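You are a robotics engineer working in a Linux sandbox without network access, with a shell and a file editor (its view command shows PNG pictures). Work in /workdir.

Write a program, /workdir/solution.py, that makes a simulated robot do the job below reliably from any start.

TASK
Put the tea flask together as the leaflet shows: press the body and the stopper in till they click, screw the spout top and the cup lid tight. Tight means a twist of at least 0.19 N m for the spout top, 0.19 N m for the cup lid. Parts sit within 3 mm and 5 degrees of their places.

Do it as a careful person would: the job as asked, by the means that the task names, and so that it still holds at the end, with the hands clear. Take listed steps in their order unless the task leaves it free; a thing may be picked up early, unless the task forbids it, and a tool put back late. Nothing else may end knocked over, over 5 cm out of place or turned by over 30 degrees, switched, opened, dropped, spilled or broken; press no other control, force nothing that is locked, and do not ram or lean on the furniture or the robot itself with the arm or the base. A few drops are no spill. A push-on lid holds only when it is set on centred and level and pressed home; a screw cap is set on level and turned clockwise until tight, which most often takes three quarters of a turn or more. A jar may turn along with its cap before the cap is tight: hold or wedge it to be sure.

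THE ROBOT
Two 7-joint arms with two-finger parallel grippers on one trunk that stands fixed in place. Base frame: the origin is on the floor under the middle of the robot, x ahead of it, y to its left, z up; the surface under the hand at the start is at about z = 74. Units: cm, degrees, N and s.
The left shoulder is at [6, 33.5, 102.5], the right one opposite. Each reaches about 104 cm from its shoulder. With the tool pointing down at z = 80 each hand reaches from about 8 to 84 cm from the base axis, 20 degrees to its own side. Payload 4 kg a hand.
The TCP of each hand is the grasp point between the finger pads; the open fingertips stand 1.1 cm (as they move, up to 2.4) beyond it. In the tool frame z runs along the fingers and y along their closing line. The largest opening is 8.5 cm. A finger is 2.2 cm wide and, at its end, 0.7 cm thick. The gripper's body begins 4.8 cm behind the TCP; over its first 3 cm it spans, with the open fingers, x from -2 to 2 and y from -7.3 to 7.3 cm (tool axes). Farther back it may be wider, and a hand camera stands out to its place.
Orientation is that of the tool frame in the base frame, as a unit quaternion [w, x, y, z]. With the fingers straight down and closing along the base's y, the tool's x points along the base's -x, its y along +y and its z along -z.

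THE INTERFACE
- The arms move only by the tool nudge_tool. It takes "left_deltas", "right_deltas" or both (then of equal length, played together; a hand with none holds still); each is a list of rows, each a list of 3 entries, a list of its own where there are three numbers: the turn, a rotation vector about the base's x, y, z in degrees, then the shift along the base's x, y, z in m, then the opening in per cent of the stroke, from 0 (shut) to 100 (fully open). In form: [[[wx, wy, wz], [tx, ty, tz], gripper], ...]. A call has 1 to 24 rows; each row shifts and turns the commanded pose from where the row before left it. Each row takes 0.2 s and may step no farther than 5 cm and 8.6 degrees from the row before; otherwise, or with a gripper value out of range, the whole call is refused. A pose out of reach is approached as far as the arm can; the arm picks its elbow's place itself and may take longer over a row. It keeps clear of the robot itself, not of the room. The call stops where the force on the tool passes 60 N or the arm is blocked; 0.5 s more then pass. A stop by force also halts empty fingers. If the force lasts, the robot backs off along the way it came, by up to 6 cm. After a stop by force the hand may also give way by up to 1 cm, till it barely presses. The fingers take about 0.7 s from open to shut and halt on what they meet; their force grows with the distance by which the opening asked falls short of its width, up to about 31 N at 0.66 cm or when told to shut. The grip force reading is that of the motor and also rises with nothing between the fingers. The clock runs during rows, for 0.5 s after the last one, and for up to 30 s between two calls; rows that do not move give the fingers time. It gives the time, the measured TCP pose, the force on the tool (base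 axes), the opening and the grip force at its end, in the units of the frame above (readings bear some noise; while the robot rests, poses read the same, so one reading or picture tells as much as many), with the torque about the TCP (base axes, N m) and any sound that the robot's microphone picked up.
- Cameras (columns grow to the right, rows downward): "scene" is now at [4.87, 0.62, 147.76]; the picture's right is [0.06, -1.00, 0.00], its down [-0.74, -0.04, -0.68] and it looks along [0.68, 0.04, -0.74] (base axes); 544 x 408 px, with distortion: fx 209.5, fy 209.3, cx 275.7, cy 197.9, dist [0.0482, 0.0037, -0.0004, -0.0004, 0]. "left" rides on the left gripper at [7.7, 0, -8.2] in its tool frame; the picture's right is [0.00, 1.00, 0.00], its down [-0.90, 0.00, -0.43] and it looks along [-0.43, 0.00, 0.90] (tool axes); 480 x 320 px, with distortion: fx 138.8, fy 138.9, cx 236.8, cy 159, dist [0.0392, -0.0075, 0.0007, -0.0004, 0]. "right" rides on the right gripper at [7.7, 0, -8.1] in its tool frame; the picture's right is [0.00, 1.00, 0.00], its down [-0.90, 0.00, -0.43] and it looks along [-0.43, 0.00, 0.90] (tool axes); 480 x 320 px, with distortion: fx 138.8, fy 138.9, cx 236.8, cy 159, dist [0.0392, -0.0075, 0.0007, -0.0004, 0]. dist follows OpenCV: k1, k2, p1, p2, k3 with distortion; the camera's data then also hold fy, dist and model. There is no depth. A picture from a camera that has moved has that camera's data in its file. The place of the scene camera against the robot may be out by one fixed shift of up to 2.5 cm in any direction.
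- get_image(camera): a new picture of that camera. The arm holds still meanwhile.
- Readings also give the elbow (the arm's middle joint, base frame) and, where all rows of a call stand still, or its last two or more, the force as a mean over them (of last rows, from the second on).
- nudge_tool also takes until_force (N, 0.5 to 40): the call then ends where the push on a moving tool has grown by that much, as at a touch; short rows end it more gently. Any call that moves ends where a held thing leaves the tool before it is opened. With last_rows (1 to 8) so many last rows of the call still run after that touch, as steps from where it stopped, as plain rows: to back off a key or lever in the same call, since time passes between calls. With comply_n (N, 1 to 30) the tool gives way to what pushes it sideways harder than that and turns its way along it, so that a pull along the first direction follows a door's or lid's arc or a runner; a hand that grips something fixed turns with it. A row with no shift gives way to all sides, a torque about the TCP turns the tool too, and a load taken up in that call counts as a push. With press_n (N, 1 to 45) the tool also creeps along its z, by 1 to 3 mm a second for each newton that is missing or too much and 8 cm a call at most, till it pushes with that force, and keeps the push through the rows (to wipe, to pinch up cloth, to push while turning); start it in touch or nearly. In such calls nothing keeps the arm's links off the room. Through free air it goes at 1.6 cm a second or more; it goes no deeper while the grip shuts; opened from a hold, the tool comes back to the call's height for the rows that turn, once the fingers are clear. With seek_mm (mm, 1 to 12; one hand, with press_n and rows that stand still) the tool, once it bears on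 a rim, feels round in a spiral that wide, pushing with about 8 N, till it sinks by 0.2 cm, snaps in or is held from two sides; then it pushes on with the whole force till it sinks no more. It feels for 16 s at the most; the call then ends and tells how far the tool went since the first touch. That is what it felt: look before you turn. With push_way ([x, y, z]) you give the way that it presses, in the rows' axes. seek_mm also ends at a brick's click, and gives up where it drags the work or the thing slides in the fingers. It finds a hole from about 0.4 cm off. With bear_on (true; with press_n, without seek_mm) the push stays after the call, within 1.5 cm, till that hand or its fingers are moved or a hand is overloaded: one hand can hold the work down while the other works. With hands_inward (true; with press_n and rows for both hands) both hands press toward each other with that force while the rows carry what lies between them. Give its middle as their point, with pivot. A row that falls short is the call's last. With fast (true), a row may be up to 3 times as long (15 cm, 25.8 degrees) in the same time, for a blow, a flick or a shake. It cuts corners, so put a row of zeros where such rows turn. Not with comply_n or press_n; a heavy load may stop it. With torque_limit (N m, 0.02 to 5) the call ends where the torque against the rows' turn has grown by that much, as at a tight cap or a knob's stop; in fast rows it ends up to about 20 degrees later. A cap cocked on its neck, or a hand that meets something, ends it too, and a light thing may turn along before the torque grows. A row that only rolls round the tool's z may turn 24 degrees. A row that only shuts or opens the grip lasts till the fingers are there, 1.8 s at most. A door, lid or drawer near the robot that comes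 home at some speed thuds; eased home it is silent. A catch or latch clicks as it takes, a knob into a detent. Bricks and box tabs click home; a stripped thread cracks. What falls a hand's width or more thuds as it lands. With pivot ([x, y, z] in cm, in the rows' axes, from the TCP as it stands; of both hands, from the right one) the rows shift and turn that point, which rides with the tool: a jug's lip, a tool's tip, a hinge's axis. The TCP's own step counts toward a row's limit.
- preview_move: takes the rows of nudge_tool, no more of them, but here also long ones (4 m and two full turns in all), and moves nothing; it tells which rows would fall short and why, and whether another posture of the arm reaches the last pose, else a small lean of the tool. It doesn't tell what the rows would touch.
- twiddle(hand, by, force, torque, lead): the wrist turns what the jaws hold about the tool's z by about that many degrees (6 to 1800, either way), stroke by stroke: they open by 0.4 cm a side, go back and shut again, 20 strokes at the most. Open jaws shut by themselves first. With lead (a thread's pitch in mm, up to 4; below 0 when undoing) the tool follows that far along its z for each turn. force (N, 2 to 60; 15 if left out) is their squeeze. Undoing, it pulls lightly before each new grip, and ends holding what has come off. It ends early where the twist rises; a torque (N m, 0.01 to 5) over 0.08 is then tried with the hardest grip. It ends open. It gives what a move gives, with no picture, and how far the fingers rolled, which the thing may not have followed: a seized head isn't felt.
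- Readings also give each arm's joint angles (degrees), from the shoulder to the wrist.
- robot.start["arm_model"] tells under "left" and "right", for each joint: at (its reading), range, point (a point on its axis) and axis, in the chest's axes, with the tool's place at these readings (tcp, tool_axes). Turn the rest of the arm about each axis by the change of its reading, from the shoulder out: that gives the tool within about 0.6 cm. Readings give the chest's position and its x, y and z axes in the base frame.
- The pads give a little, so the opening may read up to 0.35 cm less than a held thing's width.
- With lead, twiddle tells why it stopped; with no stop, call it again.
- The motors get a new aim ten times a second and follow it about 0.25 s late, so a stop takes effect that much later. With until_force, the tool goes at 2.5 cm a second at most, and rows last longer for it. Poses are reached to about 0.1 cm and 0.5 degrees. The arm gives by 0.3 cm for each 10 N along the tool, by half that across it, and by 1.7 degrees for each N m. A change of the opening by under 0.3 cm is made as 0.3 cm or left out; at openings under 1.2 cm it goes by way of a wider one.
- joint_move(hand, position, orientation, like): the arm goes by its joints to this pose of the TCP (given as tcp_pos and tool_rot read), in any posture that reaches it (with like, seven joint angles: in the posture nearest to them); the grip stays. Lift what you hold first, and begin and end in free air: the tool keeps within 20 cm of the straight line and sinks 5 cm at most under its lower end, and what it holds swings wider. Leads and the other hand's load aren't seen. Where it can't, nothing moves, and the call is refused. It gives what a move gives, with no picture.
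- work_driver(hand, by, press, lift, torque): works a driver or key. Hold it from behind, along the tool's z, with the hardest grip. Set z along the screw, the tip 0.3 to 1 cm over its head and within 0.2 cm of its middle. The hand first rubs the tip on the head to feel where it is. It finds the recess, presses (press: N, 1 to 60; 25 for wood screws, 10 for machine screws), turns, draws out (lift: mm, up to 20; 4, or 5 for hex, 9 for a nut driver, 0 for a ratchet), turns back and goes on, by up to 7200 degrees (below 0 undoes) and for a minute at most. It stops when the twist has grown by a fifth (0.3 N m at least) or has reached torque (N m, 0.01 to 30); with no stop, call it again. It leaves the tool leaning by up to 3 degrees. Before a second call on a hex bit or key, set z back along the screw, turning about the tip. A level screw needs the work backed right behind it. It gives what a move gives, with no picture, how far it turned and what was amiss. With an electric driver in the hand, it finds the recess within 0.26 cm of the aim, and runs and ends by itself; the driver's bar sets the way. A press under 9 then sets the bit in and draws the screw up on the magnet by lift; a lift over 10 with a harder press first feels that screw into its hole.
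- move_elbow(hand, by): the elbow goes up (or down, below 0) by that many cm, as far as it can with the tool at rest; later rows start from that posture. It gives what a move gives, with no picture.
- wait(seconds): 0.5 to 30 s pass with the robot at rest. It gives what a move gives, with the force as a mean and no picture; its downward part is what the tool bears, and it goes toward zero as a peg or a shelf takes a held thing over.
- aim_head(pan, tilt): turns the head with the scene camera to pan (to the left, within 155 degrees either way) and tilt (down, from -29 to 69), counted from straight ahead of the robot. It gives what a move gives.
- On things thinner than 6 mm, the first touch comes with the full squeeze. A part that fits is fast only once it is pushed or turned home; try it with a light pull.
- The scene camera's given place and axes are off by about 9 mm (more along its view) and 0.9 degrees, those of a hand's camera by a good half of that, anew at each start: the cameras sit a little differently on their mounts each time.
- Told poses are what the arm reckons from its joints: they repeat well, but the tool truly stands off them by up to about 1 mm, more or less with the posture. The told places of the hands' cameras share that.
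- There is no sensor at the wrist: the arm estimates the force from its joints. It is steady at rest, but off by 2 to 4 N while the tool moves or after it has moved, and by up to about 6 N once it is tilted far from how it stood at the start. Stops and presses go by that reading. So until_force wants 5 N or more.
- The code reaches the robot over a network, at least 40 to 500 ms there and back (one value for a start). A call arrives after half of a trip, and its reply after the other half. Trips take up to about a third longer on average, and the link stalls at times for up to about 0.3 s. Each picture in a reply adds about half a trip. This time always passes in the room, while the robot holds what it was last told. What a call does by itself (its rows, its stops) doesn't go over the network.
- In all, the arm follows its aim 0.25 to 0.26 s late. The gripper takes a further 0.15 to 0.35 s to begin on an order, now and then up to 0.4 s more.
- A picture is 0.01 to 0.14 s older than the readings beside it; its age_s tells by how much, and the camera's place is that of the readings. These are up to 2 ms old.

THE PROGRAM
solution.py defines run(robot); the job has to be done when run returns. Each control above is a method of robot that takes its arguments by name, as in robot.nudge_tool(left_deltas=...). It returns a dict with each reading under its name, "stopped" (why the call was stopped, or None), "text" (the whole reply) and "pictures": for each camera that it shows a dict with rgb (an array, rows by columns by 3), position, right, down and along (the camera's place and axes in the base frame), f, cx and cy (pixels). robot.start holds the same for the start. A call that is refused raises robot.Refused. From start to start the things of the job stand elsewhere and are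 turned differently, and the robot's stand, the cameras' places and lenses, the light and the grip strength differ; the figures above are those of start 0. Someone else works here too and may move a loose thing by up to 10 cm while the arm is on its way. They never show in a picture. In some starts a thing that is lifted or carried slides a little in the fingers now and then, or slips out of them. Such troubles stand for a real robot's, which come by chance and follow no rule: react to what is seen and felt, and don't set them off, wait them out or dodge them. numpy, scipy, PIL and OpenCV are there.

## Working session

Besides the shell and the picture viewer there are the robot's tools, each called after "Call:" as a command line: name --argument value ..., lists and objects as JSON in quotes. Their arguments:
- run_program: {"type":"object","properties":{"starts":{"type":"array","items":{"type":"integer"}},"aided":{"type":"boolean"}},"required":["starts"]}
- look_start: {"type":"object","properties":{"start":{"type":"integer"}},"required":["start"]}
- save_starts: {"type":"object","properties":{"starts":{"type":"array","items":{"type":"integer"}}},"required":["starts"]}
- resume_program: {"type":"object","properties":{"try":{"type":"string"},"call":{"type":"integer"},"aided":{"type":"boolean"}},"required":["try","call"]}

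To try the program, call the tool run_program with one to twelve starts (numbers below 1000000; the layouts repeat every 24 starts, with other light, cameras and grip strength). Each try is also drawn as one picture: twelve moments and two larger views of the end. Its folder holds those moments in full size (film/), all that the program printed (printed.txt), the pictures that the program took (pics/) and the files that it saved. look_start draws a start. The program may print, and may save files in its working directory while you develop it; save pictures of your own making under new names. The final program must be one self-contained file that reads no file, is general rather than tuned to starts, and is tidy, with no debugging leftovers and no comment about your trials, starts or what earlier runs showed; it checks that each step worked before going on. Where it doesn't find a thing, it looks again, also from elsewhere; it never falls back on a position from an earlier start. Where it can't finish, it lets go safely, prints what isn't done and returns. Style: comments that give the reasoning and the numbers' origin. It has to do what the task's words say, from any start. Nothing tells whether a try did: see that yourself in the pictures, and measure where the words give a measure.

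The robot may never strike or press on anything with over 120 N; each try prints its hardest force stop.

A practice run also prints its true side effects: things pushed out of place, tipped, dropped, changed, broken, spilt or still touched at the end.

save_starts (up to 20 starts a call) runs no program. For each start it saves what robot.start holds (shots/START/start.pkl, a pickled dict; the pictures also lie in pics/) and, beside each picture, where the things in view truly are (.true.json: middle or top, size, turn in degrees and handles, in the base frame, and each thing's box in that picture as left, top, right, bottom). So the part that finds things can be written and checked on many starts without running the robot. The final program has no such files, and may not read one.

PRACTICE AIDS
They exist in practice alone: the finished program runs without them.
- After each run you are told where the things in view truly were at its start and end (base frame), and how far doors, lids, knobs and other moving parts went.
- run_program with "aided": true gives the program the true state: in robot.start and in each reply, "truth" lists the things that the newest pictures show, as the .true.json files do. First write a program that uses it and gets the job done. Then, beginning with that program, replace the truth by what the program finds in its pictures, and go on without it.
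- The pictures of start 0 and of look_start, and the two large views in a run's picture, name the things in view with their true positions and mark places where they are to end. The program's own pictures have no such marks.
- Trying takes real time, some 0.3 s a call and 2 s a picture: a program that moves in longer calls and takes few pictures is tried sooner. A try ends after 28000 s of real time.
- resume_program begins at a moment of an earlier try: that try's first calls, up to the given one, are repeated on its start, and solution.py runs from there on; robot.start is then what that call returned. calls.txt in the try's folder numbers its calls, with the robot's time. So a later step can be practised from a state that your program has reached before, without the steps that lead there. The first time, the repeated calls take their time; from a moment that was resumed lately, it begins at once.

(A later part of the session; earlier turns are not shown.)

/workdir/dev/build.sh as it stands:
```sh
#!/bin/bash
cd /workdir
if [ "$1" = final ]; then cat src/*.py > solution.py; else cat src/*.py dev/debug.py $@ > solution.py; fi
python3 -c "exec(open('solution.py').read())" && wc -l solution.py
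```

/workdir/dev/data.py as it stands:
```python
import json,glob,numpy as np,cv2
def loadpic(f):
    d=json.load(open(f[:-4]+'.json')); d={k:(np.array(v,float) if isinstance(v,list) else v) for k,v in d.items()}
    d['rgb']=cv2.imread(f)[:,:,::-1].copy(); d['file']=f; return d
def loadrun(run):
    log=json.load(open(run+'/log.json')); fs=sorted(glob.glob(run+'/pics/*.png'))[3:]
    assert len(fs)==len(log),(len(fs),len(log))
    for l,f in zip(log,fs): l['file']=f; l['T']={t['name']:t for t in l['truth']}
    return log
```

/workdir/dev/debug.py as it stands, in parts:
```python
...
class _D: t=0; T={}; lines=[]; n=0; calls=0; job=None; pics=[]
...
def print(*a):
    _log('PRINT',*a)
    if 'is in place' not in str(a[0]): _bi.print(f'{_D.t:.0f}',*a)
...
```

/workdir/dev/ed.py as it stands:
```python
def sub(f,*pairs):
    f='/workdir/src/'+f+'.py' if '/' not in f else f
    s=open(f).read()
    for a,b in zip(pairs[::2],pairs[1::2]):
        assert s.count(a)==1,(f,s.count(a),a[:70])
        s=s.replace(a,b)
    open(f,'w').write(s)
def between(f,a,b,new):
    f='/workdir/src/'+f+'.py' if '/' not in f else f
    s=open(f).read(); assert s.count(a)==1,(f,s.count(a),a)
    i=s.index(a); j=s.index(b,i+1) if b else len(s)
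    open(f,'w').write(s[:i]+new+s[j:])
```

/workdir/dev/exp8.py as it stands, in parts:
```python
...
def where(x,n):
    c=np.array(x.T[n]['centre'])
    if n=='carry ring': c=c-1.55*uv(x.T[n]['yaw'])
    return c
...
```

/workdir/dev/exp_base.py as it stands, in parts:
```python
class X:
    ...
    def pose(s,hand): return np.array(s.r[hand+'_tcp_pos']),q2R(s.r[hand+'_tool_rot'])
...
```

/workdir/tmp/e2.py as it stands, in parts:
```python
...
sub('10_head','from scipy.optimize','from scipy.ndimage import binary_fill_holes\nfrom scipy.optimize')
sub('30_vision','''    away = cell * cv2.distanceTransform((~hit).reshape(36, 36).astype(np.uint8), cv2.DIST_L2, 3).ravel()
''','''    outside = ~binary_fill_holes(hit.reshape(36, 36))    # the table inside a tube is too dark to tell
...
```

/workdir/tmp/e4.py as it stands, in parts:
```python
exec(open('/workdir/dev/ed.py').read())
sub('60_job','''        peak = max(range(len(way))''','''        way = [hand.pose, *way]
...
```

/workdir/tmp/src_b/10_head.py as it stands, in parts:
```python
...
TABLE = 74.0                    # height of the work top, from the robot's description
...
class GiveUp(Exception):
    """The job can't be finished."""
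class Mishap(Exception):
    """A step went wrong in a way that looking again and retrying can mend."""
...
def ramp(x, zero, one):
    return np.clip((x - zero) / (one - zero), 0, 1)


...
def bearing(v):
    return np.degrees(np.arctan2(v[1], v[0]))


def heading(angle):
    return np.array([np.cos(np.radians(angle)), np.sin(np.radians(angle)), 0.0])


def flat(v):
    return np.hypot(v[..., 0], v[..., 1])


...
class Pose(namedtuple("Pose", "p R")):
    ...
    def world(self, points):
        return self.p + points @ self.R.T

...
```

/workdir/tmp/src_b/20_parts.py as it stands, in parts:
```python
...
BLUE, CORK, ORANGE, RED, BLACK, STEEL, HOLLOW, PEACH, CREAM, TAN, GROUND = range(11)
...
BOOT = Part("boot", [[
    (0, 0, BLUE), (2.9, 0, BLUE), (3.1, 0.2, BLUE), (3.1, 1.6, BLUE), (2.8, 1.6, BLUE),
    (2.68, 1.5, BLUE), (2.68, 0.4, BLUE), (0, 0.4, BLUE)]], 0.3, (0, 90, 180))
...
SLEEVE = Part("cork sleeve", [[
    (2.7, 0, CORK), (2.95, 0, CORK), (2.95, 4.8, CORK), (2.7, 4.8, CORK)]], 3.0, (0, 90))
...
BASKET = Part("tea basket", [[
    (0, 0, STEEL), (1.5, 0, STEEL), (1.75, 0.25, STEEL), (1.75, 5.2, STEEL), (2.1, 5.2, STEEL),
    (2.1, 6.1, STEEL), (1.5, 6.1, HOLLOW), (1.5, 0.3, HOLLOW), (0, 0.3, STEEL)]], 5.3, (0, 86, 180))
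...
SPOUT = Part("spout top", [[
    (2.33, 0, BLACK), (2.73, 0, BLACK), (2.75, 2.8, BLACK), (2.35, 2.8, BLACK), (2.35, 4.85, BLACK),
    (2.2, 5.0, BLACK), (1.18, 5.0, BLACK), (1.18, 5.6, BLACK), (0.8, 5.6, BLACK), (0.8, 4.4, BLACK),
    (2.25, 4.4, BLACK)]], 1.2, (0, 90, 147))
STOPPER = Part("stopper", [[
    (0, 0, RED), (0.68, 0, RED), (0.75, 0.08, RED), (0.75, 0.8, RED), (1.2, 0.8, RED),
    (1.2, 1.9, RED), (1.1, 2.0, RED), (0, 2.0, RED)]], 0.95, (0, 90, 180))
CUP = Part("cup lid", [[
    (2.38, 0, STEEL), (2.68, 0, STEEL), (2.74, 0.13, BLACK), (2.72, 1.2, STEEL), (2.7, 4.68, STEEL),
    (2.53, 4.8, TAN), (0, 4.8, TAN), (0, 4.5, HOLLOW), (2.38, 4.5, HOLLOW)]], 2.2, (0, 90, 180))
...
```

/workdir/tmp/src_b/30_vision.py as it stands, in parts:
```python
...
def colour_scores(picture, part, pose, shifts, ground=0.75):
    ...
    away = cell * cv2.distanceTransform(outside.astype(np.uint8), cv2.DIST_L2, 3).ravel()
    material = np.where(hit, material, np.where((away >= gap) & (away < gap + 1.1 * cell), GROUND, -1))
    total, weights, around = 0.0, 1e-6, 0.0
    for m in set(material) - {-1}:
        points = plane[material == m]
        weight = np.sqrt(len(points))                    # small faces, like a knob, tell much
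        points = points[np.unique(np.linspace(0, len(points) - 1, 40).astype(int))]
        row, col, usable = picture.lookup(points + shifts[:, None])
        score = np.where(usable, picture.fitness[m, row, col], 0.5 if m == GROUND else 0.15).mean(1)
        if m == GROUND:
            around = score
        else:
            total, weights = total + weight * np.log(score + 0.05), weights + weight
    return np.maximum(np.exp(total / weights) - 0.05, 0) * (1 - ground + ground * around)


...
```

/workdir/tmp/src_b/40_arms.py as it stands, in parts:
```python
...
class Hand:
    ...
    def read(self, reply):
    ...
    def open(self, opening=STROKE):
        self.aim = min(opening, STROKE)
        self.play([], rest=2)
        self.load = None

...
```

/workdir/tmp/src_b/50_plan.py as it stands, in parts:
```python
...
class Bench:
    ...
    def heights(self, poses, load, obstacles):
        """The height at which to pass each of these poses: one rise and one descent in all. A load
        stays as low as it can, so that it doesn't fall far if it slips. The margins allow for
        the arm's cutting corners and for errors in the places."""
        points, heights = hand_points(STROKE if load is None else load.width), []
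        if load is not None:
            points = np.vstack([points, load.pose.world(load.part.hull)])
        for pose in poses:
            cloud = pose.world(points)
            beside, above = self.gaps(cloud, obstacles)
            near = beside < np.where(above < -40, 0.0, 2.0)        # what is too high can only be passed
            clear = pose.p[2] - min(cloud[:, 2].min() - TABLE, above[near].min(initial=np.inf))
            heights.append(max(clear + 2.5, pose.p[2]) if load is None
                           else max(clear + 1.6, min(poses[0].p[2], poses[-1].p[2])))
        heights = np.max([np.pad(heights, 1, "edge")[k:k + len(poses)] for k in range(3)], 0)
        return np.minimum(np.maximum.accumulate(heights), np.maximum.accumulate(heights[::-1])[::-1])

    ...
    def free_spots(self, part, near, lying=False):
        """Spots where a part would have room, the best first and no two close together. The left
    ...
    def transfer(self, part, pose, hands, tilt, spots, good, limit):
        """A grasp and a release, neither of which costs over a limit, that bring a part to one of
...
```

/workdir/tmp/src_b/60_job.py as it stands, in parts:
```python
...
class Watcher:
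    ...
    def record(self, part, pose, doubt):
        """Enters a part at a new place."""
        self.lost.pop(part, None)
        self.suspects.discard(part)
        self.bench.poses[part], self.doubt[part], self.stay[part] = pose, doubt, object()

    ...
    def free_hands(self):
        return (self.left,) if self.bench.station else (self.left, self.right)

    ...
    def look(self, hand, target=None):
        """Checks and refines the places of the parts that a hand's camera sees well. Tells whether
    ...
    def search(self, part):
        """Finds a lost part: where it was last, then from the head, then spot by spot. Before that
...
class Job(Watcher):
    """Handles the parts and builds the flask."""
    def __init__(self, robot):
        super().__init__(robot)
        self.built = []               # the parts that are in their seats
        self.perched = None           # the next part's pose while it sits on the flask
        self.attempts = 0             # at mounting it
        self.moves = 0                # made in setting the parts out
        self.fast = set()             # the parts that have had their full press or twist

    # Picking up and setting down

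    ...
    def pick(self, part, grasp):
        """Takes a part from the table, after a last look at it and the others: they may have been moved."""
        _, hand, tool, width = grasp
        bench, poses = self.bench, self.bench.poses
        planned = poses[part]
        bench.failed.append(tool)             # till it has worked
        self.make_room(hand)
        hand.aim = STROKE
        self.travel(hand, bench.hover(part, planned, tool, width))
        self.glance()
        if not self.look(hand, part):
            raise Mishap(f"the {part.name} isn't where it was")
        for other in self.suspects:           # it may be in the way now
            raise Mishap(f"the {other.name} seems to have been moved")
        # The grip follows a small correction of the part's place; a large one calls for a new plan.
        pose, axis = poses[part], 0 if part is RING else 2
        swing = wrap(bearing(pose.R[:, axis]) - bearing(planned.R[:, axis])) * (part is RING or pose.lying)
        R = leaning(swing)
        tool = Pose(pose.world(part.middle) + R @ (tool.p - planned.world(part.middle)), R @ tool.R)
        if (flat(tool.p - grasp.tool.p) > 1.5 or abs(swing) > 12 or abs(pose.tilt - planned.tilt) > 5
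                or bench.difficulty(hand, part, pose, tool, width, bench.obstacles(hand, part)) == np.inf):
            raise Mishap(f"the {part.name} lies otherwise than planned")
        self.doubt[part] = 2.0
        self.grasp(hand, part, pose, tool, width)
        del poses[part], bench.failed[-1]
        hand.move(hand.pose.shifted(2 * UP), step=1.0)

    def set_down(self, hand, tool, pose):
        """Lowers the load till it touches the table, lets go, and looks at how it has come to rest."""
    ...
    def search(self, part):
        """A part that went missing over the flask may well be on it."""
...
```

```bash
cd /workdir; cat > tmp/e.py <<'E'
exec(open('dev/ed.py').read())
sub('30_vision',
'''        score = np.where(usable, picture.fitness[m, row, col], 0.5 if m == GROUND else 0.15).mean(1)
''',
'''        fitness = picture.fitness[m, row, col]
        if m == TAN and pose.lying:                      # turned from the light, it is as dark as cork
            fitness = np.maximum(fitness, picture.fitness[CORK, row, col])
        score = np.where(usable, fitness, 0.5 if m == GROUND else 0.15).mean(1)
''')
sub('50_plan',
'''        """The height at which to pass each of these poses: one rise and one descent in all. A load
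        stays as low as it can, so that it doesn't fall far if it slips. The margins allow for
        the arm's cutting corners and for errors in the places."""
''',
'''        """The height at which to pass each of these poses: one rise and one descent in all. The
        margins allow for the arm's cutting corners and for errors in the places. A load stays low,
        so that it doesn't fall far if it slips; but over what is tall enough to be toppled, it gets
        2 cm more in which to slide down in the fingers."""
''',
'''            clear = pose.p[2] - min(cloud[:, 2].min() - TABLE, above[near].min(initial=np.inf))
            heights.append(max(clear + 2.5, pose.p[2]) if load is None
                           else max(clear + 1.6, min(poses[0].p[2], poses[-1].p[2])))
''',
'''            lowest = cloud[:, 2].min() - TABLE
            rise = -min(lowest, above[near].min(initial=np.inf))
            if load is None:
                heights.append(pose.p[2] + max(rise + 2.5, 0))
            else:
                margin = 1.6 + 2.0 * ramp(lowest + rise, 7, 12)
                heights.append(max(pose.p[2] + rise + margin, min(poses[0].p[2], poses[-1].p[2])))
''')
sub('60_job',
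'''        self.fast = set()             # the parts that have had their full press or twist
''',
'''        self.fast = set()             # the parts that have had their full press or twist
        self.missed = {}              # where a part was last expected and not seen before a pick
''',
'''        if not self.look(hand, part):
            raise Mishap(f"the {part.name} isn't where it was")
''',
'''        if not self.look(hand, part):
            # If a search has found it here since the last miss, it is only hard to see from this side.
            spot = planned.world(part.middle)
            if part not in self.missed or flat(self.missed[part] - spot) > 1.0:
                self.missed[part] = spot
                raise Mishap(f"the {part.name} isn't where it was")
            self.record(part, planned, 0.3)
''',
'''        del poses[part], bench.failed[-1]
''',
'''        del poses[part], bench.failed[-1]
        self.missed.pop(part, None)
''')
E
python3 tmp/e.py; awk 'length>110' src/*.py; python3 dev/cupcheck.py
cat > dev/exp11.py <<'E'

# test: parts are first laid on their sides, turned at random; the program has to stand them up again
_so=Job.set_out; _X={}
def _set_out(s):
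    B=s.bench
    if 'todo' not in _X:
        k=int(abs(s.robot.start['left_tcp_pos'][0])*100)+int(s.robot.start['pictures']['scene']['f']*10); _X['rng']=rng=np.random.default_rng(k)
        V=[BASKET,SPOUT,SLEEVE,STOPPER,BOOT]; _X['todo']=[CUP]+[V[i] for i in rng.permutation(5)[:2]]
    while _X['todo']:
        part=_X['todo'].pop(); pose=B.poses.get(part)
        if pose is None: continue
        spots=B.free_spots(part,pose.p+12*heading(_X['rng'].uniform(0,360)),True)[:6]
        move=B.transfer(part,pose,s.free_hands(),90,spots,lambda end:True,np.inf)
        if move:
            s.pick(part,move[0]); s.set_down(move[0].hand,*move[1]); print('LAID',part.name,move[1][1].p.round(1),round(bearing(move[1][1].R[:,2])))
            return True
    return _so(s)
def _take(s,hold): raise GiveUp('test over; tilts '+str({p.name[-4:]:round(t['tilt']) for p,t in _D.T.items() if t['tilt']>3}))
Job.set_out=_set_out; Job.take_station=_take
_run2=run
def run(robot): _X.clear(); _run2(robot)
E
dev/build.sh dev/exp11.py; cat dev/mc.sh
```

```text
367 371 0.69 [46.   8.8 76.7] -> 0.57 match 0.52 share 1.0 col [0.74] [0.63]
   top rgb [59. 41. 23.] TAN 0.0 CORK 0.97
377 380 0.69 [46.   8.8 76.7] -> 0.7 match 0.62 share 1.0 col [0.79] [0.79]
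   top rgb [103. 105.  99.] TAN 0.0 CORK 0.0
401 405 0.65 [44.  10.3 76.7] -> 0.6 match 0.53 share 1.0 col [0.79] [0.68]
   top rgb [55. 41. 25.] TAN 0.0 CORK 0.96
412 415 0.65 [44.  10.4 76.7] -> 0.59 match 0.47 share 1.0 col [0.8] [0.74]
   top rgb [45. 33. 20.] TAN 0.0 CORK 1.0
421 424 0.65 [44.  10.3 76.7] -> 0.56 match 0.49 share 1.0 col [0.8] [0.65]
   top rgb [49. 36. 22.] TAN 0.0 CORK 1.0
454 457 0.69 [44.1  8.8 76.7] -> 0.68 match 0.6 share 1.0 col [0.78] [0.78]
   top rgb [129. 131. 124.] TAN 0.0 CORK 0.0
477 481 0.65 [50.3  7.2 76.7] -> 0.63 match 0.54 share 1.0 col [0.78] [0.73]
   top rgb [56. 41. 25.] TAN 0.0 CORK 0.97
601 605 0.67 [50.1  5.  76.7] -> 0.59 match 0.46 share 1.0 col [0.79] [0.76]
   top rgb [47. 34. 20.] TAN 0.0 CORK 1.0
2080 solution.py
#!/bin/bash
# mc.sh first last mode
cd /workdir; export OMP_NUM_THREADS=1 OPENBLAS_NUM_THREADS=1
python3 dev/mc.py $1 $2 2 $3 > tmp/mc0.txt 2>&1 &
python3 dev/mc.py $(($1+1)) $2 2 $3 > tmp/mc1.txt 2>&1
wait; cat tmp/mc0.txt tmp/mc1.txt | sort -n > tmp/mc_$3.txt
echo "mode $3: $(grep -c ' ok ' tmp/mc_$3.txt) ok, $(grep -c FAIL tmp/mc_$3.txt) failed, $(grep -c '!' tmp/mc_$3.txt) with mishaps"
```

Call:
run_program --starts '[3021,3000,3002,3004,3005,3007,3009,3013,3015,3018,3020,3023]' --aided true

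```text
start 3021: the program ran to its end; ended at 456 s after 207 calls; force stops 0; side effects: none; picture: runs/037_start3021/film.png
truly, at the start (base frame, cm): flask boot middle [61.7, -16.6, 74.8], turned 167.0 degrees; cork sleeve middle [49.6, -2.4, 76.4], turned -106.0 degrees; carry ring middle [57.3, 26.3, 74.4], turned 104.0 degrees; tea basket middle [70.0, -18.3, 77.0], turned -68.0 degrees; strainer lid middle [62.1, -29.3, 75.0], turned 99.0 degrees; flask body middle [63.8, 4.6, 76.6], turned 156.0 degrees; spout top middle [34.3, -19.5, 76.8], turned -177.0 degrees; stopper middle [49.7, -20.5, 75.0], turned 82.0 degrees; cup lid middle [61.7, -6.9, 76.4], turned 114.0 degrees
truly, at the end (base frame, cm): flask boot middle [42.9, -5.1, 74.8], turned -176.0 degrees; cork sleeve middle [43.5, 7.0, 76.4], turned -113.0 degrees; carry ring middle [57.3, 26.3, 74.4], turned 104.0 degrees; tea basket middle [52.5, 14.4, 77.0], turned -36.0 degrees; strainer lid middle [46.6, 22.0, 75.0], turned 169.0 degrees; flask body middle [60.0, 7.1, 80.2], turned -64.0 degrees; spout top middle [66.0, 32.2, 76.8], turned 53.0 degrees; stopper middle [52.6, 0.9, 75.0], turned 43.0 degrees; cup lid middle [58.5, -5.1, 76.4], turned -63.0 degrees
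119 LAID cork sleeve [42.6  8.9 77. ] -53
150 LAID spout top [41.5 -6.8 76.8] -26
176 LAID cup lid [56.7 -2.7 76.7] -71
189 the fingers didn't get hold of the stopper
456 stopped: test over; tilts {'eeve': 180}; not done: body, cork sleeve, carry ring, tea basket, strainer lid, spout top, stopper, cup lid
cpu 37 pics 54 calls 207

start 3000: the program ran to its end; ended at 572 s after 208 calls; force stops 0; side effects: none; picture: runs/037_start3000/film.png
truly, at the start (base frame, cm): flask boot middle [60.9, 18.6, 74.8], turned 133.0 degrees; cork sleeve middle [70.4, 35.5, 76.4], turned -98.0 degrees; carry ring middle [57.8, -7.0, 74.4], turned 99.0 degrees; tea basket middle [74.3, 4.9, 77.0], turned 33.0 degrees; strainer lid middle [77.6, -30.8, 75.0], turned -120.0 degrees; flask body middle [85.2, 19.8, 76.6], turned -137.0 degrees; spout top middle [71.1, 14.8, 76.8], turned -123.0 degrees; stopper middle [79.1, -14.0, 75.0], turned 16.0 degrees; cup lid middle [70.0, -12.5, 76.4], turned 89.0 degrees
truly, at the end (base frame, cm): flask boot middle [43.1, -5.1, 74.8], turned 100.0 degrees; cork sleeve middle [64.5, 31.0, 76.4], turned -75.0 degrees; carry ring middle [46.8, 18.2, 74.4], turned 148.0 degrees; tea basket middle [54.1, 28.0, 77.0], turned 10.0 degrees; strainer lid middle [58.6, -5.0, 75.0], turned -74.0 degrees; flask body middle [60.2, 17.9, 80.2], turned -127.0 degrees; spout top middle [71.1, 14.8, 76.8], turned -123.0 degrees; stopper middle [46.5, 5.5, 75.0], turned 4.0 degrees; cup lid middle [57.0, 6.9, 76.4], turned -46.0 degrees
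113 the right arm fell short: None
158 LAID cork sleeve [65.5 33.3 77. ] -102
200 LAID cup lid [56.4  9.1 76.7] -62
572 stopped: test over; tilts {}; not done: body, cork sleeve, carry ring, tea basket, strainer lid, spout top, stopper, cup lid
cpu 34 pics 51 calls 208

start 3002: the program ran to its end; ended at 425 s after 175 calls; force stops 0; side effects: none; picture: runs/037_start3002/film.png
truly, at the start (base frame, cm): flask boot middle [72.9, 2.5, 74.8], turned 90.0 degrees; cork sleeve middle [47.1, 15.0, 76.4], turned 176.0 degrees; carry ring middle [51.0, 33.6, 74.4], turned 109.0 degrees; tea basket middle [77.0, -19.9, 77.0], turned -64.0 degrees; strainer lid middle [64.6, -8.3, 75.0], turned 34.0 degrees; flask body middle [72.4, 17.5, 76.6], turned 110.0 degrees; spout top middle [57.0, 4.0, 76.8], turned -41.0 degrees; stopper middle [60.0, -33.6, 75.0], turned 36.0 degrees; cup lid middle [64.3, -19.7, 76.4], turned 88.0 degrees
truly, at the end (base frame, cm): flask boot middle [43.0, -5.1, 74.8], turned 139.0 degrees; cork sleeve middle [43.6, 7.1, 76.4], turned 54.0 degrees; carry ring middle [51.0, 33.6, 74.4], turned 109.0 degrees; tea basket middle [66.1, 32.6, 77.0], turned 51.0 degrees; strainer lid middle [48.1, 20.5, 75.0], turned 63.0 degrees; flask body middle [70.5, 16.0, 80.2], turned -116.0 degrees; spout top middle [57.0, 4.0, 76.8], turned -41.0 degrees; stopper middle [52.5, 12.8, 75.0], turned 121.0 degrees; cup lid middle [60.1, 18.9, 76.4], turned -70.0 degrees
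124 LAID cork sleeve [45.1  6.1 77. ] -118
155 the left arm fell short: stopped in row 15 (left hand): the arm was blocked (upper arm on something outside); the commanded pose is now the measured one
215 LAID cup lid [48.5 -6.2 76.7] -50
425 stopped: test over; tilts {}; not done: body, cork sleeve, carry ring, tea basket, strainer lid, spout top, stopper, cup lid
cpu 28 pics 43 calls 175

start 3004: the program ran to its end; ended at 474 s after 213 calls; force stops 0; side effects: none; picture: runs/037_start3004/film.png
truly, at the start (base frame, cm): flask boot middle [60.5, 5.6, 74.8], turned 75.0 degrees; cork sleeve middle [59.3, 40.4, 76.4], turned -79.0 degrees; carry ring middle [72.1, 7.4, 74.4], turned -123.0 degrees; tea basket middle [71.3, -5.2, 77.0], turned -70.0 degrees; strainer lid middle [56.1, -24.1, 75.0], turned -63.0 degrees; flask body middle [56.2, 18.9, 76.6], turned 14.0 degrees; spout top middle [66.8, 28.4, 76.8], turned 82.0 degrees; stopper middle [38.6, 4.7, 75.0], turned -123.0 degrees; cup lid middle [61.5, -12.1, 76.4], turned 24.0 degrees
truly, at the end (base frame, cm): flask boot middle [42.9, -5.1, 74.8], turned -118.0 degrees; cork sleeve middle [51.0, 9.9, 76.4], turned 170.0 degrees; carry ring middle [53.8, 29.5, 74.4], turned -95.0 degrees; tea basket middle [58.5, -4.9, 77.0], turned -65.0 degrees; strainer lid middle [43.5, 11.4, 75.0], turned -4.0 degrees; flask body middle [58.4, 19.0, 80.2], turned -95.0 degrees; spout top middle [66.8, 28.4, 76.8], turned 82.0 degrees; stopper middle [38.6, 4.7, 75.0], turned -123.0 degrees; cup lid middle [64.5, 10.1, 76.4], turned 3.0 degrees
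132 LAID cork sleeve [49.6  3.1 77. ] -117
163 LAID boot [ 46.3 -10.8  77.1] -168
199 LAID cup lid [60.2  9.4 76.7] -83
474 stopped: test over; tilts {}; not done: body, cork sleeve, carry ring, tea basket, strainer lid, spout top, stopper, cup lid
cpu 33 pics 52 calls 213

start 3005: the program ran to its end; ended at 566 s after 223 calls; force stops 0; side effects: none; picture: runs/037_start3005/film.png
truly, at the start (base frame, cm): flask boot middle [60.6, -4.9, 74.8], turned 123.0 degrees; cork sleeve middle [50.7, -3.2, 76.4], turned -74.0 degrees; carry ring middle [74.5, 18.8, 74.4], turned 55.0 degrees; tea basket middle [70.0, -11.2, 77.0], turned 148.0 degrees; strainer lid middle [54.6, -14.9, 75.0], turned -1.0 degrees; flask body middle [59.6, 14.6, 76.6], turned 14.0 degrees; spout top middle [52.0, -23.3, 76.8], turned -71.0 degrees; stopper middle [65.9, 3.0, 75.0], turned 23.0 degrees; cup lid middle [64.8, -24.7, 76.4], turned 107.0 degrees
truly, at the end (base frame, cm): flask boot middle [42.9, -5.0, 74.8], turned -43.0 degrees; cork sleeve middle [56.9, -0.5, 76.4], turned -68.0 degrees; carry ring middle [74.5, 18.8, 74.4], turned 55.0 degrees; tea basket middle [66.0, -0.5, 77.0], turned 157.0 degrees; strainer lid middle [54.6, -14.9, 75.0], turned -1.0 degrees; flask body middle [60.0, 14.5, 80.2], turned -100.0 degrees; spout top middle [45.0, 17.5, 76.8], turned -30.0 degrees; stopper middle [66.0, 35.5, 75.0], turned 54.0 degrees; cup lid middle [55.4, 32.5, 76.4], turned 80.0 degrees
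130 LAID boot [44.7  5.  77.1] 146
173 LAID stopper [50.  27.5 75.2] -89
224 LAID cup lid [67.4 29.8 76.7] -173
440 the fingers met something on the way to the cup lid
566 stopped: test over; tilts {}; not done: body, cork sleeve, carry ring, tea basket, strainer lid, spout top, stopper, cup lid
cpu 39 pics 56 calls 223

start 3007: the program ran to its end; ended at 412 s after 175 calls; force stops 0; side effects: none; picture: runs/037_start3007/film.png
truly, at the start (base frame, cm): flask boot middle [72.6, -19.4, 74.8], turned 106.0 degrees; cork sleeve middle [75.3, 31.8, 76.4], turned 22.0 degrees; carry ring middle [67.3, 19.3, 74.4], turned 112.0 degrees; tea basket middle [66.5, 9.1, 77.0], turned -74.0 degrees; strainer lid middle [55.8, 18.4, 75.0], turned 69.0 degrees; flask body middle [59.4, 33.7, 76.6], turned -83.0 degrees; spout top middle [55.9, 1.6, 76.8], turned -166.0 degrees; stopper middle [69.6, -11.9, 75.0], turned 131.0 degrees; cup lid middle [66.1, -4.5, 76.4], turned 133.0 degrees; leaflet middle [91.6, 11.3, 87.3], turned -89.0 degrees
truly, at the end (base frame, cm): flask boot middle [43.0, -5.0, 74.8], turned 150.0 degrees; cork sleeve middle [75.3, 31.8, 76.4], turned 22.0 degrees; carry ring middle [67.3, 19.3, 74.4], turned 112.0 degrees; tea basket middle [46.4, 10.1, 77.0], turned -67.0 degrees; strainer lid middle [55.8, 18.4, 75.0], turned 69.0 degrees; flask body middle [59.9, 33.9, 80.2], turned -80.0 degrees; spout top middle [55.9, 1.6, 76.8], turned -166.0 degrees; stopper middle [60.1, 10.2, 75.0], turned 151.0 degrees; cup lid middle [67.6, 4.0, 76.4], turned 123.0 degrees
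119 LAID boot [ 47.3 -10.3  77.1] 110
159 LAID tea basket [48.  12.9 76.1] -110
200 LAID cup lid [50.8 27.1 76.7] -165
238 the tea basket isn't where it was
278 the right hand has no way to its goal
412 stopped: test over; tilts {}; not done: body, cork sleeve, carry ring, tea basket, strainer lid, spout top, stopper, cup lid
cpu 33 pics 47 calls 175

start 3009: the program ran to its end; ended at 433 s after 192 calls; force stops 0; side effects: none; picture: runs/037_start3009/film.png
truly, at the start (base frame, cm): flask boot middle [72.6, 10.6, 74.8], turned 111.0 degrees; cork sleeve middle [48.8, 4.4, 76.4], turned 136.0 degrees; carry ring middle [75.9, 33.1, 74.4], turned -14.0 degrees; tea basket middle [72.4, -12.0, 77.0], turned 47.0 degrees; strainer lid middle [65.4, -35.1, 75.0], turned -66.0 degrees; flask body middle [60.4, 15.9, 76.6], turned -2.0 degrees; spout top middle [58.9, -3.2, 76.8], turned 135.0 degrees; stopper middle [49.3, -11.7, 75.0], turned -98.0 degrees; cup lid middle [71.0, -1.1, 76.4], turned -45.0 degrees
truly, at the end (base frame, cm): flask boot middle [43.0, -5.0, 74.8], turned 83.0 degrees; cork sleeve middle [63.0, 29.5, 76.4], turned 16.0 degrees; carry ring middle [75.9, 33.1, 74.4], turned -14.0 degrees; tea basket middle [52.6, 19.0, 77.0], turned 78.0 degrees; strainer lid middle [42.0, 17.5, 75.0], turned -10.0 degrees; flask body middle [51.0, 35.5, 80.2], turned 12.0 degrees; spout top middle [58.9, -3.2, 76.8], turned 135.0 degrees; stopper middle [46.5, 10.0, 75.0], turned -101.0 degrees; cup lid middle [52.5, 11.5, 76.4], turned 87.0 degrees
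98 the body seems to have been moved
148 LAID cork sleeve [45.9  1.  77. ] -142
177 LAID cup lid [56.7 10.8 76.7] -107
433 stopped: test over; tilts {'eeve': 180}; not done: body, cork sleeve, carry ring, tea basket, strainer lid, spout top, stopper, cup lid
cpu 37 pics 52 calls 192

start 3013: the program ran to its end; ended at 510 s after 212 calls; force stops 0; side effects: none; picture: runs/037_start3013/film.png
truly, at the start (base frame, cm): flask boot middle [59.6, -11.3, 74.8], turned 121.0 degrees; cork sleeve middle [56.5, 2.3, 76.4], turned -115.0 degrees; carry ring middle [46.8, 15.5, 74.4], turned -161.0 degrees; tea basket middle [42.5, 1.9, 77.0], turned -71.0 degrees; strainer lid middle [72.2, 7.7, 75.0], turned -78.0 degrees; flask body middle [71.3, 29.4, 76.6], turned -9.0 degrees; spout top middle [64.7, 19.4, 76.8], turned 160.0 degrees; stopper middle [62.2, -36.0, 75.0], turned -180.0 degrees; cup lid middle [71.1, -22.7, 76.4], turned -171.0 degrees
truly, at the end (base frame, cm): flask boot middle [43.2, -5.0, 74.8], turned 140.0 degrees; cork sleeve middle [56.5, 2.3, 76.4], turned -115.0 degrees; carry ring middle [46.8, 15.5, 74.4], turned -161.0 degrees; tea basket middle [46.7, 5.4, 77.0], turned -66.0 degrees; strainer lid middle [72.2, 7.7, 75.0], turned -78.0 degrees; flask body middle [66.2, 35.6, 80.2], turned -121.0 degrees; spout top middle [54.1, 26.2, 76.8], turned 164.0 degrees; stopper middle [61.5, -6.5, 75.0], turned -151.0 degrees; cup lid middle [42.0, 25.0, 76.4], turned -140.0 degrees
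139 LAID boot [49.5 -5.9 77.1] -48
185 LAID spout top [54.4 29.3 76.8] -88
225 LAID cup lid [64.4 13.  76.7] 180
510 stopped: test over; tilts {}; not done: body, cork sleeve, carry ring, tea basket, strainer lid, spout top, stopper, cup lid
cpu 32 pics 50 calls 212

start 3015: the program ran to its end; ended at 199 s after 101 calls; force stops 0; side effects: none; picture: runs/037_start3015/film.png
truly, at the start (base frame, cm): flask boot middle [74.8, -24.8, 74.8], turned -86.0 degrees; cork sleeve middle [81.1, 12.6, 76.4], turned 170.0 degrees; carry ring middle [51.2, 27.8, 74.4], turned 169.0 degrees; tea basket middle [57.2, -2.2, 77.0], turned -10.0 degrees; strainer lid middle [66.2, -18.8, 75.0], turned -173.0 degrees; flask body middle [68.4, 16.4, 76.6], turned -154.0 degrees; spout top middle [76.6, -2.7, 76.8], turned -152.0 degrees; stopper middle [65.9, 2.8, 75.0], turned -91.0 degrees; cup lid middle [50.4, -24.5, 76.4], turned 71.0 degrees
truly, at the end (base frame, cm): flask boot middle [74.8, -24.8, 74.8], turned -86.0 degrees; cork sleeve middle [81.1, 12.6, 76.4], turned 170.0 degrees; carry ring middle [51.2, 27.8, 74.4], turned 169.0 degrees; tea basket middle [57.2, -2.2, 77.0], turned -10.0 degrees; strainer lid middle [66.2, -18.8, 75.0], turned -173.0 degrees; flask body middle [68.4, 16.4, 76.6], turned -154.0 degrees; spout top middle [76.6, -2.7, 76.8], turned -152.0 degrees; stopper middle [48.4, -6.6, 75.2], turned 125.0 degrees; cup lid middle [50.4, -24.5, 76.4], turned 71.0 degrees
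139 LAID stopper [49.3 -5.9 75.2] -143
144 the cork sleeve isn't where it was
152 the left arm fell short: None
154 the left arm fell short: None
156 the left arm fell short: None
158 the left arm fell short: None
160 the left arm fell short: None
162 the left arm fell short: None
164 the left arm fell short: None
166 the left arm fell short: None
168 the left arm fell short: None
171 the left arm fell short: None
173 the left arm fell short: None
175 the left arm fell short: None
177 the left arm fell short: None
179 the left arm fell short: None
181 the left arm fell short: None
183 the left arm fell short: None
185 the left arm fell short: None
187 the left arm fell short: None
189 the left arm fell short: None
199 stopped: too much has gone wrong; not done: boot, body, cork sleeve, carry ring, tea basket, strainer lid, spout top, stopper, cup lid
cpu 26 pics 42 calls 101

start 3018: the program ran to its end; ended at 456 s after 190 calls; force stops 0; side effects: none; picture: runs/037_start3018/film.png
truly, at the start (base frame, cm): flask boot middle [71.9, -1.0, 74.8], turned 33.0 degrees; cork sleeve middle [59.3, 17.2, 76.4], turned -167.0 degrees; carry ring middle [70.6, 16.4, 74.4], turned -91.0 degrees; tea basket middle [63.2, -2.3, 77.0], turned -116.0 degrees; strainer lid middle [46.0, 16.1, 75.0], turned 36.0 degrees; flask body middle [69.6, 29.2, 76.6], turned -75.0 degrees; spout top middle [52.1, -12.7, 76.8], turned -90.0 degrees; stopper middle [70.5, -32.3, 75.0], turned -179.0 degrees; cup lid middle [62.7, -17.1, 76.4], turned -69.0 degrees
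truly, at the end (base frame, cm): flask boot middle [42.9, -5.0, 74.8], turned 84.0 degrees; cork sleeve middle [58.4, 13.0, 76.4], turned 169.0 degrees; carry ring middle [70.6, 16.4, 74.4], turned -91.0 degrees; tea basket middle [63.2, -2.3, 77.0], turned -116.0 degrees; strainer lid middle [46.0, 16.1, 75.0], turned 36.0 degrees; flask body middle [66.0, 29.4, 80.2], turned -103.0 degrees; spout top middle [52.5, 31.1, 76.8], turned 170.0 degrees; stopper middle [55.5, 2.6, 75.0], turned -85.0 degrees; cup lid middle [47.9, 7.1, 76.4], turned 138.0 degrees
123 LAID spout top [ 49.5 -10.6  76.8] 111
160 LAID cork sleeve [58.8 15.  77. ] -122
199 LAID cup lid [46.   4.1 76.7] 146
456 stopped: test over; tilts {}; not done: body, cork sleeve, carry ring, tea basket, strainer lid, spout top, stopper, cup lid
cpu 29 pics 46 calls 190

start 3020: the program ran to its end; ended at 499 s after 203 calls; force stops 0; side effects: none; picture: runs/037_start3020/film.png
truly, at the start (base frame, cm): flask boot middle [60.3, -8.7, 74.8], turned 91.0 degrees; cork sleeve middle [68.8, 14.3, 76.4], turned 28.0 degrees; carry ring middle [56.3, 24.5, 74.4], turned -5.0 degrees; tea basket middle [52.4, -22.0, 77.0], turned 159.0 degrees; strainer lid middle [40.9, 2.8, 75.0], turned 129.0 degrees; flask body middle [70.3, 31.4, 76.6], turned -85.0 degrees; spout top middle [56.4, -0.3, 76.8], turned -77.0 degrees; stopper middle [59.8, -27.8, 75.0], turned -63.0 degrees; cup lid middle [73.9, -8.6, 76.4], turned -48.0 degrees
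truly, at the end (base frame, cm): flask boot middle [43.1, -5.0, 74.8], turned 104.0 degrees; cork sleeve middle [57.0, 35.6, 76.4], turned 67.0 degrees; carry ring middle [54.1, 22.4, 74.4], turned 16.0 degrees; tea basket middle [45.0, 14.4, 77.0], turned -164.0 degrees; strainer lid middle [40.6, 5.4, 75.0], turned 111.0 degrees; flask body middle [66.0, 28.0, 80.2], turned -106.0 degrees; spout top middle [56.4, -0.3, 76.8], turned -77.0 degrees; stopper middle [49.7, 7.0, 75.0], turned 12.0 degrees; cup lid middle [67.5, 2.4, 76.4], turned -31.0 degrees
144 LAID cork sleeve [57.8 37.9 77. ] -98
183 LAID boot [ 47.3 -10.3  77.1] 110
217 LAID cup lid [64.2 10.6 76.7] 159
499 stopped: test over; tilts {}; not done: body, cork sleeve, carry ring, tea basket, strainer lid, spout top, stopper, cup lid
cpu 31 pics 50 calls 203

start 3023: the program ran to its end; ended at 571 s after 244 calls; force stops 0; side effects: none; picture: runs/037_start3023/film.png
truly, at the start (base frame, cm): flask boot middle [51.8, 3.1, 74.8], turned -88.0 degrees; cork sleeve middle [70.8, -2.7, 76.4], turned -85.0 degrees; carry ring middle [62.9, 9.9, 74.4], turned -177.0 degrees; tea basket middle [58.9, -6.4, 77.0], turned -126.0 degrees; strainer lid middle [77.5, -14.6, 75.0], turned -11.0 degrees; flask body middle [78.1, 15.6, 76.6], turned 180.0 degrees; spout top middle [67.6, -22.8, 76.8], turned -52.0 degrees; stopper middle [52.5, -9.8, 75.0], turned -8.0 degrees; cup lid middle [53.6, -22.7, 76.4], turned 11.0 degrees
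truly, at the end (base frame, cm): flask boot middle [43.4, -5.4, 74.8], turned -103.0 degrees; cork sleeve middle [70.4, 27.9, 76.4], turned 85.0 degrees; carry ring middle [62.9, 9.9, 74.4], turned -177.0 degrees; tea basket middle [58.6, 19.0, 77.0], turned 10.0 degrees; strainer lid middle [49.5, 25.1, 75.0], turned 28.0 degrees; flask body middle [49.4, 11.5, 80.2], turned -64.0 degrees; spout top middle [58.4, -6.4, 76.8], turned -34.0 degrees; stopper middle [42.1, 5.4, 75.0], turned -26.0 degrees; cup lid middle [58.6, 29.5, 76.4], turned 179.0 degrees
115 the tea basket slipped out of the fingers
178 LAID cork sleeve [49.4 14.1 77. ] 169
208 LAID cup lid [45.1 -7.1 76.7] 117
314 the tea basket lies otherwise than planned
371 the cork sleeve slipped out of the fingers
571 stopped: test over; tilts {}; not done: body, cork sleeve, carry ring, tea basket, strainer lid, spout top, stopper, cup lid
cpu 43 pics 62 calls 244
```

```bash
cd /workdir; f() { grep -v 'locate\|  pic\|      fit' runs/037_start$1/log.txt | awk -v a=$2 -v b=$3 '$1>=a && $1<=b' | cut -c1-260; }; echo 3015; f 3015 128 158; echo 3002; f 3002 124 175; echo 3000; f 3000 98 125; echo 3007; f 3007 255 290
```

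```text
3015
 131.2 c50    . nudge l 20 {'until_force': 20.0} [46.41, -7.96, 77.95] F [-1.5, 1.6, 0.9] w 2.35 q [98, 83, 60, 71, -4, 61, -104]  
 133.9 c51    . nudge l 10 {'until_force': 6.0} [46.41, -7.95, 76.31] F [-1.3, 0.7, 0.8] w 2.35 q [97, 84, 60, 70, -4, 60, -105]  
 135.3 c52    . nudge l 2  [46.41, -7.95, 76.32] F [-1.3, 0.7, 0.9] w 4.4 q [97, 84, 60, 70, -4, 60, -105]  
 135.3 c52   record stopper [49.3 -5.9 75.2] 90 2.0 err[0.1 0.1 0. ] tilt90
 137.1 c53    . nudge l 6  [46.42, -8.05, 81.15] F [-2.9, 2.0, 0.1] w 4.4 q [98, 80, 61, 72, -2, 62, -102]  
 138.8 c54    . nudge l 2  [46.42, -8.05, 81.14] F [-2.9, 2.0, 0.0] w 8.53 q [98, 80, 61, 72, -2, 62, -102]  
 138.8 c55 PRINT LAID stopper [49.3 -5.9 75.2] -143
 138.8 c55 PICK cork sleeve left [80.79 13.06 79.14] [104. -45.  -0.] 2.5
 144.5 c56    . nudge l 21  [80.81, 13.03, 84.21] F [0.6, 0.2, -1.2] w 8.53 q [4, 71, 20, 39, -67, 74, -81]  
 144.5 c58   LOSE cork sleeve [80.95 12.42 76.4 ] [81.1 12.6 76.4]
 144.5 c58 PRINT the cork sleeve isn't where it was
 149.4 c59    . nudge l 10 {'until_force': 20.0} [80.84, 13.01, 92.2] F [0.7, -0.1, -2.0] w 8.53 q [4, 67, 20, 34, -64, 79, -88]  
 149.4 c60 SEARCH cork sleeve [80.95 12.42 76.4 ] [81.1 12.6 76.4]
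 151.7 c61    . nudge l 22  [80.31, 13.2, 92.31] F [1.3, -0.8, -0.8] w 8.53 q [0, 78, 23, 2, -63, 94, -100]  ['left hand out of reach, approached as far as the arm can: row 4 (row 4: joint 4 at its end (1 is at the shoulder); short by 0.2 cm and 6.0 degrees)']
 151.7 c61 PRINT the left arm fell short: None
 151.7 c62 SEARCH cork sleeve [80.95 12.42 76.4 ] [81.1 12.6 76.4]
 153.8 c63    . nudge l 21  [80.11, 13.13, 92.29] F [2.2, -0.1, -0.1] w 8.53 q [0, 78, 23, 2, -63, 94, -100]  ['left hand out of reach, approached as far as the arm can: row 3 (row 3: joint 4 at its end (1 is at the shoulder); short by 0.2 cm and 7.0 degrees)'
 153.8 c63 PRINT the left arm fell short: None
 153.8 c64 SEARCH cork sleeve [80.95 12.42 76.4 ] [81.1 12.6 76.4]
 155.8 c65    . nudge l 21  [79.96, 13.14, 92.27] F [1.4, -0.3, -0.2] w 8.53 q [0, 78, 23, 2, -63, 95, -99]  ['left hand out of reach, approached as far as the arm can: row 3 (row 3: joint 4 at its end (1 is at the shoulder); short by 0.2 cm and 7.0 degrees)']
 155.8 c65 PRINT the left arm fell short: None
 155.8 c66 SEARCH cork sleeve [80.95 12.42 76.4 ] [81.1 12.6 76.4]
3002
 124.5 c48    . nudge l 2  [42.68, 1.51, 83.95] F [-0.6, 0.2, -1.2] w 8.51 q [91, 74, 55, 72, 0, 80, -114]  
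 124.5 c49 PRINT LAID cork sleeve [45.1  6.1 77. ] -118
 124.5 c49 PICK tea basket left [ 76.53 -19.    81.66] [-57.  45.  -0.] 1.2
 131.0 c50    . nudge l 20  [76.5, -19.02, 86.6] F [-1.7, -1.2, 1.1] w 8.51 q [14, 76, -61, 45, 54, 35, 7]  
 133.9 c53    . nudge l 4  [76.48, -18.95, 86.62] F [-0.9, -0.3, 0.3] w 6.21 q [14, 76, -61, 45, 54, 35, 7]  
 137.2 c54    . nudge l 13 {'until_force': 10.0} [76.46, -18.86, 81.57] F [-1.6, -0.8, 3.0] w 6.21 q [14, 80, -58, 46, 55, 30, 7]  
 139.3 c55    . nudge l 2  [76.46, -18.87, 81.62] F [-1.7, -0.8, 3.0] w 4.21 q [14, 80, -58, 46, 55, 30, 7]  
 140.8 c56    . nudge l 4  [76.52, -18.86, 83.6] F [0.3, 0.0, 1.3] w 4.21 q [14, 78, -59, 46, 54, 32, 7]  
 140.8 c56 SET [60.67 14.95 76.1 ] 90 [123. -45.  -0.]
 145.7 c57    . nudge l 21  [63.37, 7.35, 87.51] F [-1.4, 1.0, -1.2] w 4.21 q [6, 58, -31, 53, 12, 75, -88]  
 154.9 c58    . nudge l 15 {'until_force': 20.0} [56.29, 21.34, 78.71] F [-1.9, 2.2, -0.6] w 4.21 q [-42, 62, -50, 117, -16, -1, -89] stopped in row 15 (left hand): the arm was blocked (upper arm on something outside); the commanded pose is now the measured on
 154.9 c58 PRINT the left arm fell short: stopped in row 15 (left hand): the arm was blocked (upper arm on something outside); the commanded pose is now the measured one
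 157.8 c59    . nudge l 6 {'until_force': 20.0} [56.35, 21.35, 82.71] F [-0.5, -0.5, 1.3] w 4.21 q [-43, 55, -51, 117, -19, 4, -90]  ['the left upper arm leant on something, up to 42 N']
 157.8 c59 ASIDE tea basket [56.35 21.35 82.71]
 157.8 c59 SET [66.  32.5 74. ] 0 [59. 45. -0.]
 161.6 c60    . nudge l 15  [63.53, 29.47, 89.58] F [-0.9, 0.4, 0.9] w 4.21 q [12, 44, -9, 77, 36, 66, -108]  
 166.0 c61    . nudge l 8 {'until_force': 20.0} [65.6, 31.7, 83.37] F [-1.8, 0.5, 0.0] w 4.21 q [25, 50, 4, 90, 59, 50, -126]  
 168.8 c62    . nudge l 11 {'until_force': 6.0} [65.57, 31.71, 81.65] F [-0.3, -0.5, 0.5] w 4.21 q [24, 52, 4, 90, 61, 50, -128]  
 170.3 c63    . nudge l 2  [65.58, 31.71, 81.65] F [0.0, -0.5, 0.2] w 6.28 q [24, 52, 4, 90, 61, 50, -128]  
 170.3 c63   record tea basket [66.  32.5 74. ] 0 2.0 err[-0.1  -0.1   0.05] tilt0
 172.2 c64    . nudge l 6  [65.43, 31.67, 86.58] F [-2.2, -0.2, 0.0] w 6.28 q [24, 47, 2, 90, 58, 53, -122]  
 173.9 c65    . nudge l 2  [65.43, 31.66, 86.56] F [-2.3, -0.2, 0.1] w 8.51 q [24, 47, 2, 90, 58, 53, -122]  
 173.9 c67 PICK cup lid right [ 64.67 -19.92  78.5 ] [-66. -30.  -0.] 1.0
3000
  98.9 c32    . nudge l 23  [22.6, 39.01, 91.03] F [1.4, -1.0, 2.6] w 8.5 q [-6, 18, 5, 124, 5, 68, 9]  
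 103.6 c33    . nudge r 19  [57.01, -8.97, 86.74] F [0.1, 0.5, 0.6] w 8.5 q [19, 44, -11, 76, 9, 61, -6]  
 107.7 c35    . nudge r 11  [74.91, -15.11, 87.33] F [-0.4, -0.3, 0.6] w 8.5 q [11, 54, -7, 56, 7, 56, -3]  
 107.7 c36 CAL {'left': (16, [-0.14, -0.19, -0.57, 0.55, 0.45, -0.12]), 'right': (23, [-0.13, 0.56, -0.13, -0.11, 0.36, -0.11]), 'scene': (8, [0.68, -0.02, -0.33, -0.86, 0.08, 0.08])}
 107.7 c36 PICK stopper right [ 78.91 -14.87  77.53] [-105.  -38.   -0.] 2.4
 112.6 c37    . nudge r 22  [75.87, -15.08, 86.21] F [1.4, -0.4, 0.5] w 8.5 q [14, 78, 1, 2, -2, 100, -34]  ['right hand out of reach, approached as far as the arm can: row 8 (row 8: joint 4 at its end (1 is at the shoulder); short by 0.4 cm and 6.0 degrees)']
 112.6 c37 PRINT the right arm fell short: None
 114.4 c38    . nudge r 10 {'until_force': 20.0} [75.66, -15.09, 87.89] F [0.5, -0.1, 0.8] w 8.5 q [14, 76, 3, 2, -4, 101, -34]  ['right hand out of reach, approached as far as the arm can: row 3 (row 3: joint 4 at its end (1 is at the shoulder); short by 0.9 
 114.4 c39   SUSPECTS {'strict': True} ['strainer lid']
 118.8 c40    . nudge r 10  [73.2, -31.05, 87.47] F [0.2, 1.1, 1.0] w 8.5 q [0, 47, -2, 69, 2, 49, -1]  
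 118.8 c41 PICK cork sleeve left [70.39 35.22 79.22] [-98. -30.  -0.] 1.3
 124.8 c42    . nudge r 21  [22.52, -39.02, 90.91] F [0.3, 0.1, -0.2] w 8.5 q [-10, 18, 0, 124, 6, 68, 7]  
3007
 256.3 c106    . nudge l 15  [70.62, 32.05, 90.05] F [-0.5, 0.0, -0.2] w 8.51 q [4, 42, 6, 74, -6, 50, 5]  
 256.3 c107 PICK cup lid right [46.78 25.84 77.55] [195. -38.  -0.] 2.0
 261.7 c108    . nudge l 20  [22.45, 38.94, 91.09] F [1.0, 0.9, 0.6] w 8.51 q [-3, 18, 10, 124, 4, 68, 10]  
 267.1 c109    . nudge r 24  [43.82, 18.1, 84.87] F [-0.5, -1.5, 3.6] w 8.48 q [56, 54, -28, 76, 68, 68, 62]  
 268.8 c110    . nudge r 6  [46.8, 25.83, 83.7] F [0.1, -1.1, 3.8] w 8.48 q [52, 58, -31, 74, 78, 55, 79]  
 270.9 c113    . nudge r 4  [46.69, 25.99, 83.7] F [0.1, -1.2, 2.4] w 7.49 q [53, 58, -31, 73, 77, 55, 79]  
 274.5 c114    . nudge r 15 {'until_force': 10.0} [46.71, 25.97, 77.47] F [-0.5, 0.5, 1.6] w 7.49 q [54, 63, -27, 74, 81, 51, 73]  
 276.5 c115    . nudge r 2  [46.7, 25.98, 77.56] F [-0.7, -0.3, 1.5] w 5.41 q [54, 63, -27, 74, 81, 51, 73]  
 277.9 c116    . nudge r 4  [46.68, 26.0, 79.55] F [-0.4, -0.8, 0.3] w 5.41 q [54, 61, -28, 74, 80, 52, 75]  
 277.9 c116 SET [43.5 26.5 74. ] 0 [98. 52.  0.]
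 277.9 c116 PRINT the right hand has no way to its goal
 280.3 c117    . nudge r 6 {'until_force': 20.0} [46.71, 25.98, 83.63] F [0.7, -1.1, -0.6] w 5.41 q [53, 58, -30, 73, 76, 55, 79]  
 280.3 c117 ASIDE cup lid [46.71 25.98 83.63]
 280.3 c117 SET [67.5  4.  74. ] 0 [91. 52.  0.]
 282.7 c118    . nudge r 9  [52.44, 19.73, 86.35] F [-0.3, -1.0, 1.9] w 5.41 q [43, 66, -40, 39, 49, 82, 96]  
```

```bash
cd /workdir; cat > dev/elbow.py <<'E'
import re,glob,sys,numpy as np
for b in sys.argv[1:]:
    out=[]
    for f in sorted(glob.glob(f'runs/{b}_*/log.txt')):
        best=(0,''); 
        for l in open(f):
            m=re.search(r'\. \w+ l .* q \[(.*?)\]',l)
            if m:
                q=np.radians(eval(m[1])); y=33.5-42.1*np.sin(q[1])*np.sin(q[0])
                if y>best[0]: best=(y,l[:7]+m[1])
        out.append((round(best[0]),f[5:-8],best[1]))
    out.sort(reverse=True); print(b,[o[0] for o in out]); [print('    ',o) for o in out[:3] if o[0]>46]
E
python3 dev/elbow.py 025 027 028 029 030 031 032 033 034 037; grep -l "leant\|upper arm on" runs/*/log.txt; grep -h "move_\|elbow" runs/*/printed.txt | head
```

```text
025 [40, 38, 37, 37, 37, 36, 36, 36, 36, 36, 36, 35]
027 [39, 37, 35]
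028 []
029 []
030 []
031 []
032 []
033 [40, 40, 38, 38, 37, 36, 36, 36, 35, 35, 35, 35]
034 [38, 37, 37, 36, 36, 35, 35, 35]
037 [58, 49, 43, 41, 39, 36, 36, 36, 36, 36, 35, 35]
     (58, '037_start3002', ' 154.9 -42, 62, -50, 117, -16, -1, -89')
     (49, '037_start3005', ' 438.6 -30, 46, -31, 119, -53, 5, -68')
runs/037_start3002/log.txt
runs/037_start3005/log.txt
left_elbow: [14.69, 37.81, 143.39]
right_elbow: [23.7, -48.7, 137.3]
left_elbow: [14.69, 37.81, 143.39]
right_elbow: [42.2, -44.19, 120.69]
dict_keys(['stopped', 'text', 't', 'left_tcp_pos', 'left_tool_rot', 'left_force', 'left_ft_torque', 'left_grip_width', 'left_finger_force', 'left_joint angles', 'left_elbow', 'right_tcp_pos', 'right_tool_rot', 'right_force', 'right_ft_torque', 'right_grip_width', 'right_finger_force', 'right_joint angles', 'right_elbow', 'right hand out of reach, approached as far as the arm can', "right joints allow a turn about the tool's z of", 'chest position', 'chest axes', 'head pan, tilt', 'truth', 'pictures'])
left_elbow: [14.69, 37.81, 143.39]
right_elbow: [42.19, -44.29, 120.69]
left_elbow: [14.69, 37.81, 143.39]
right_elbow: [42.19, -44.29, 120.69]
left_elbow: [14.69, 37.81, 143.39]
```

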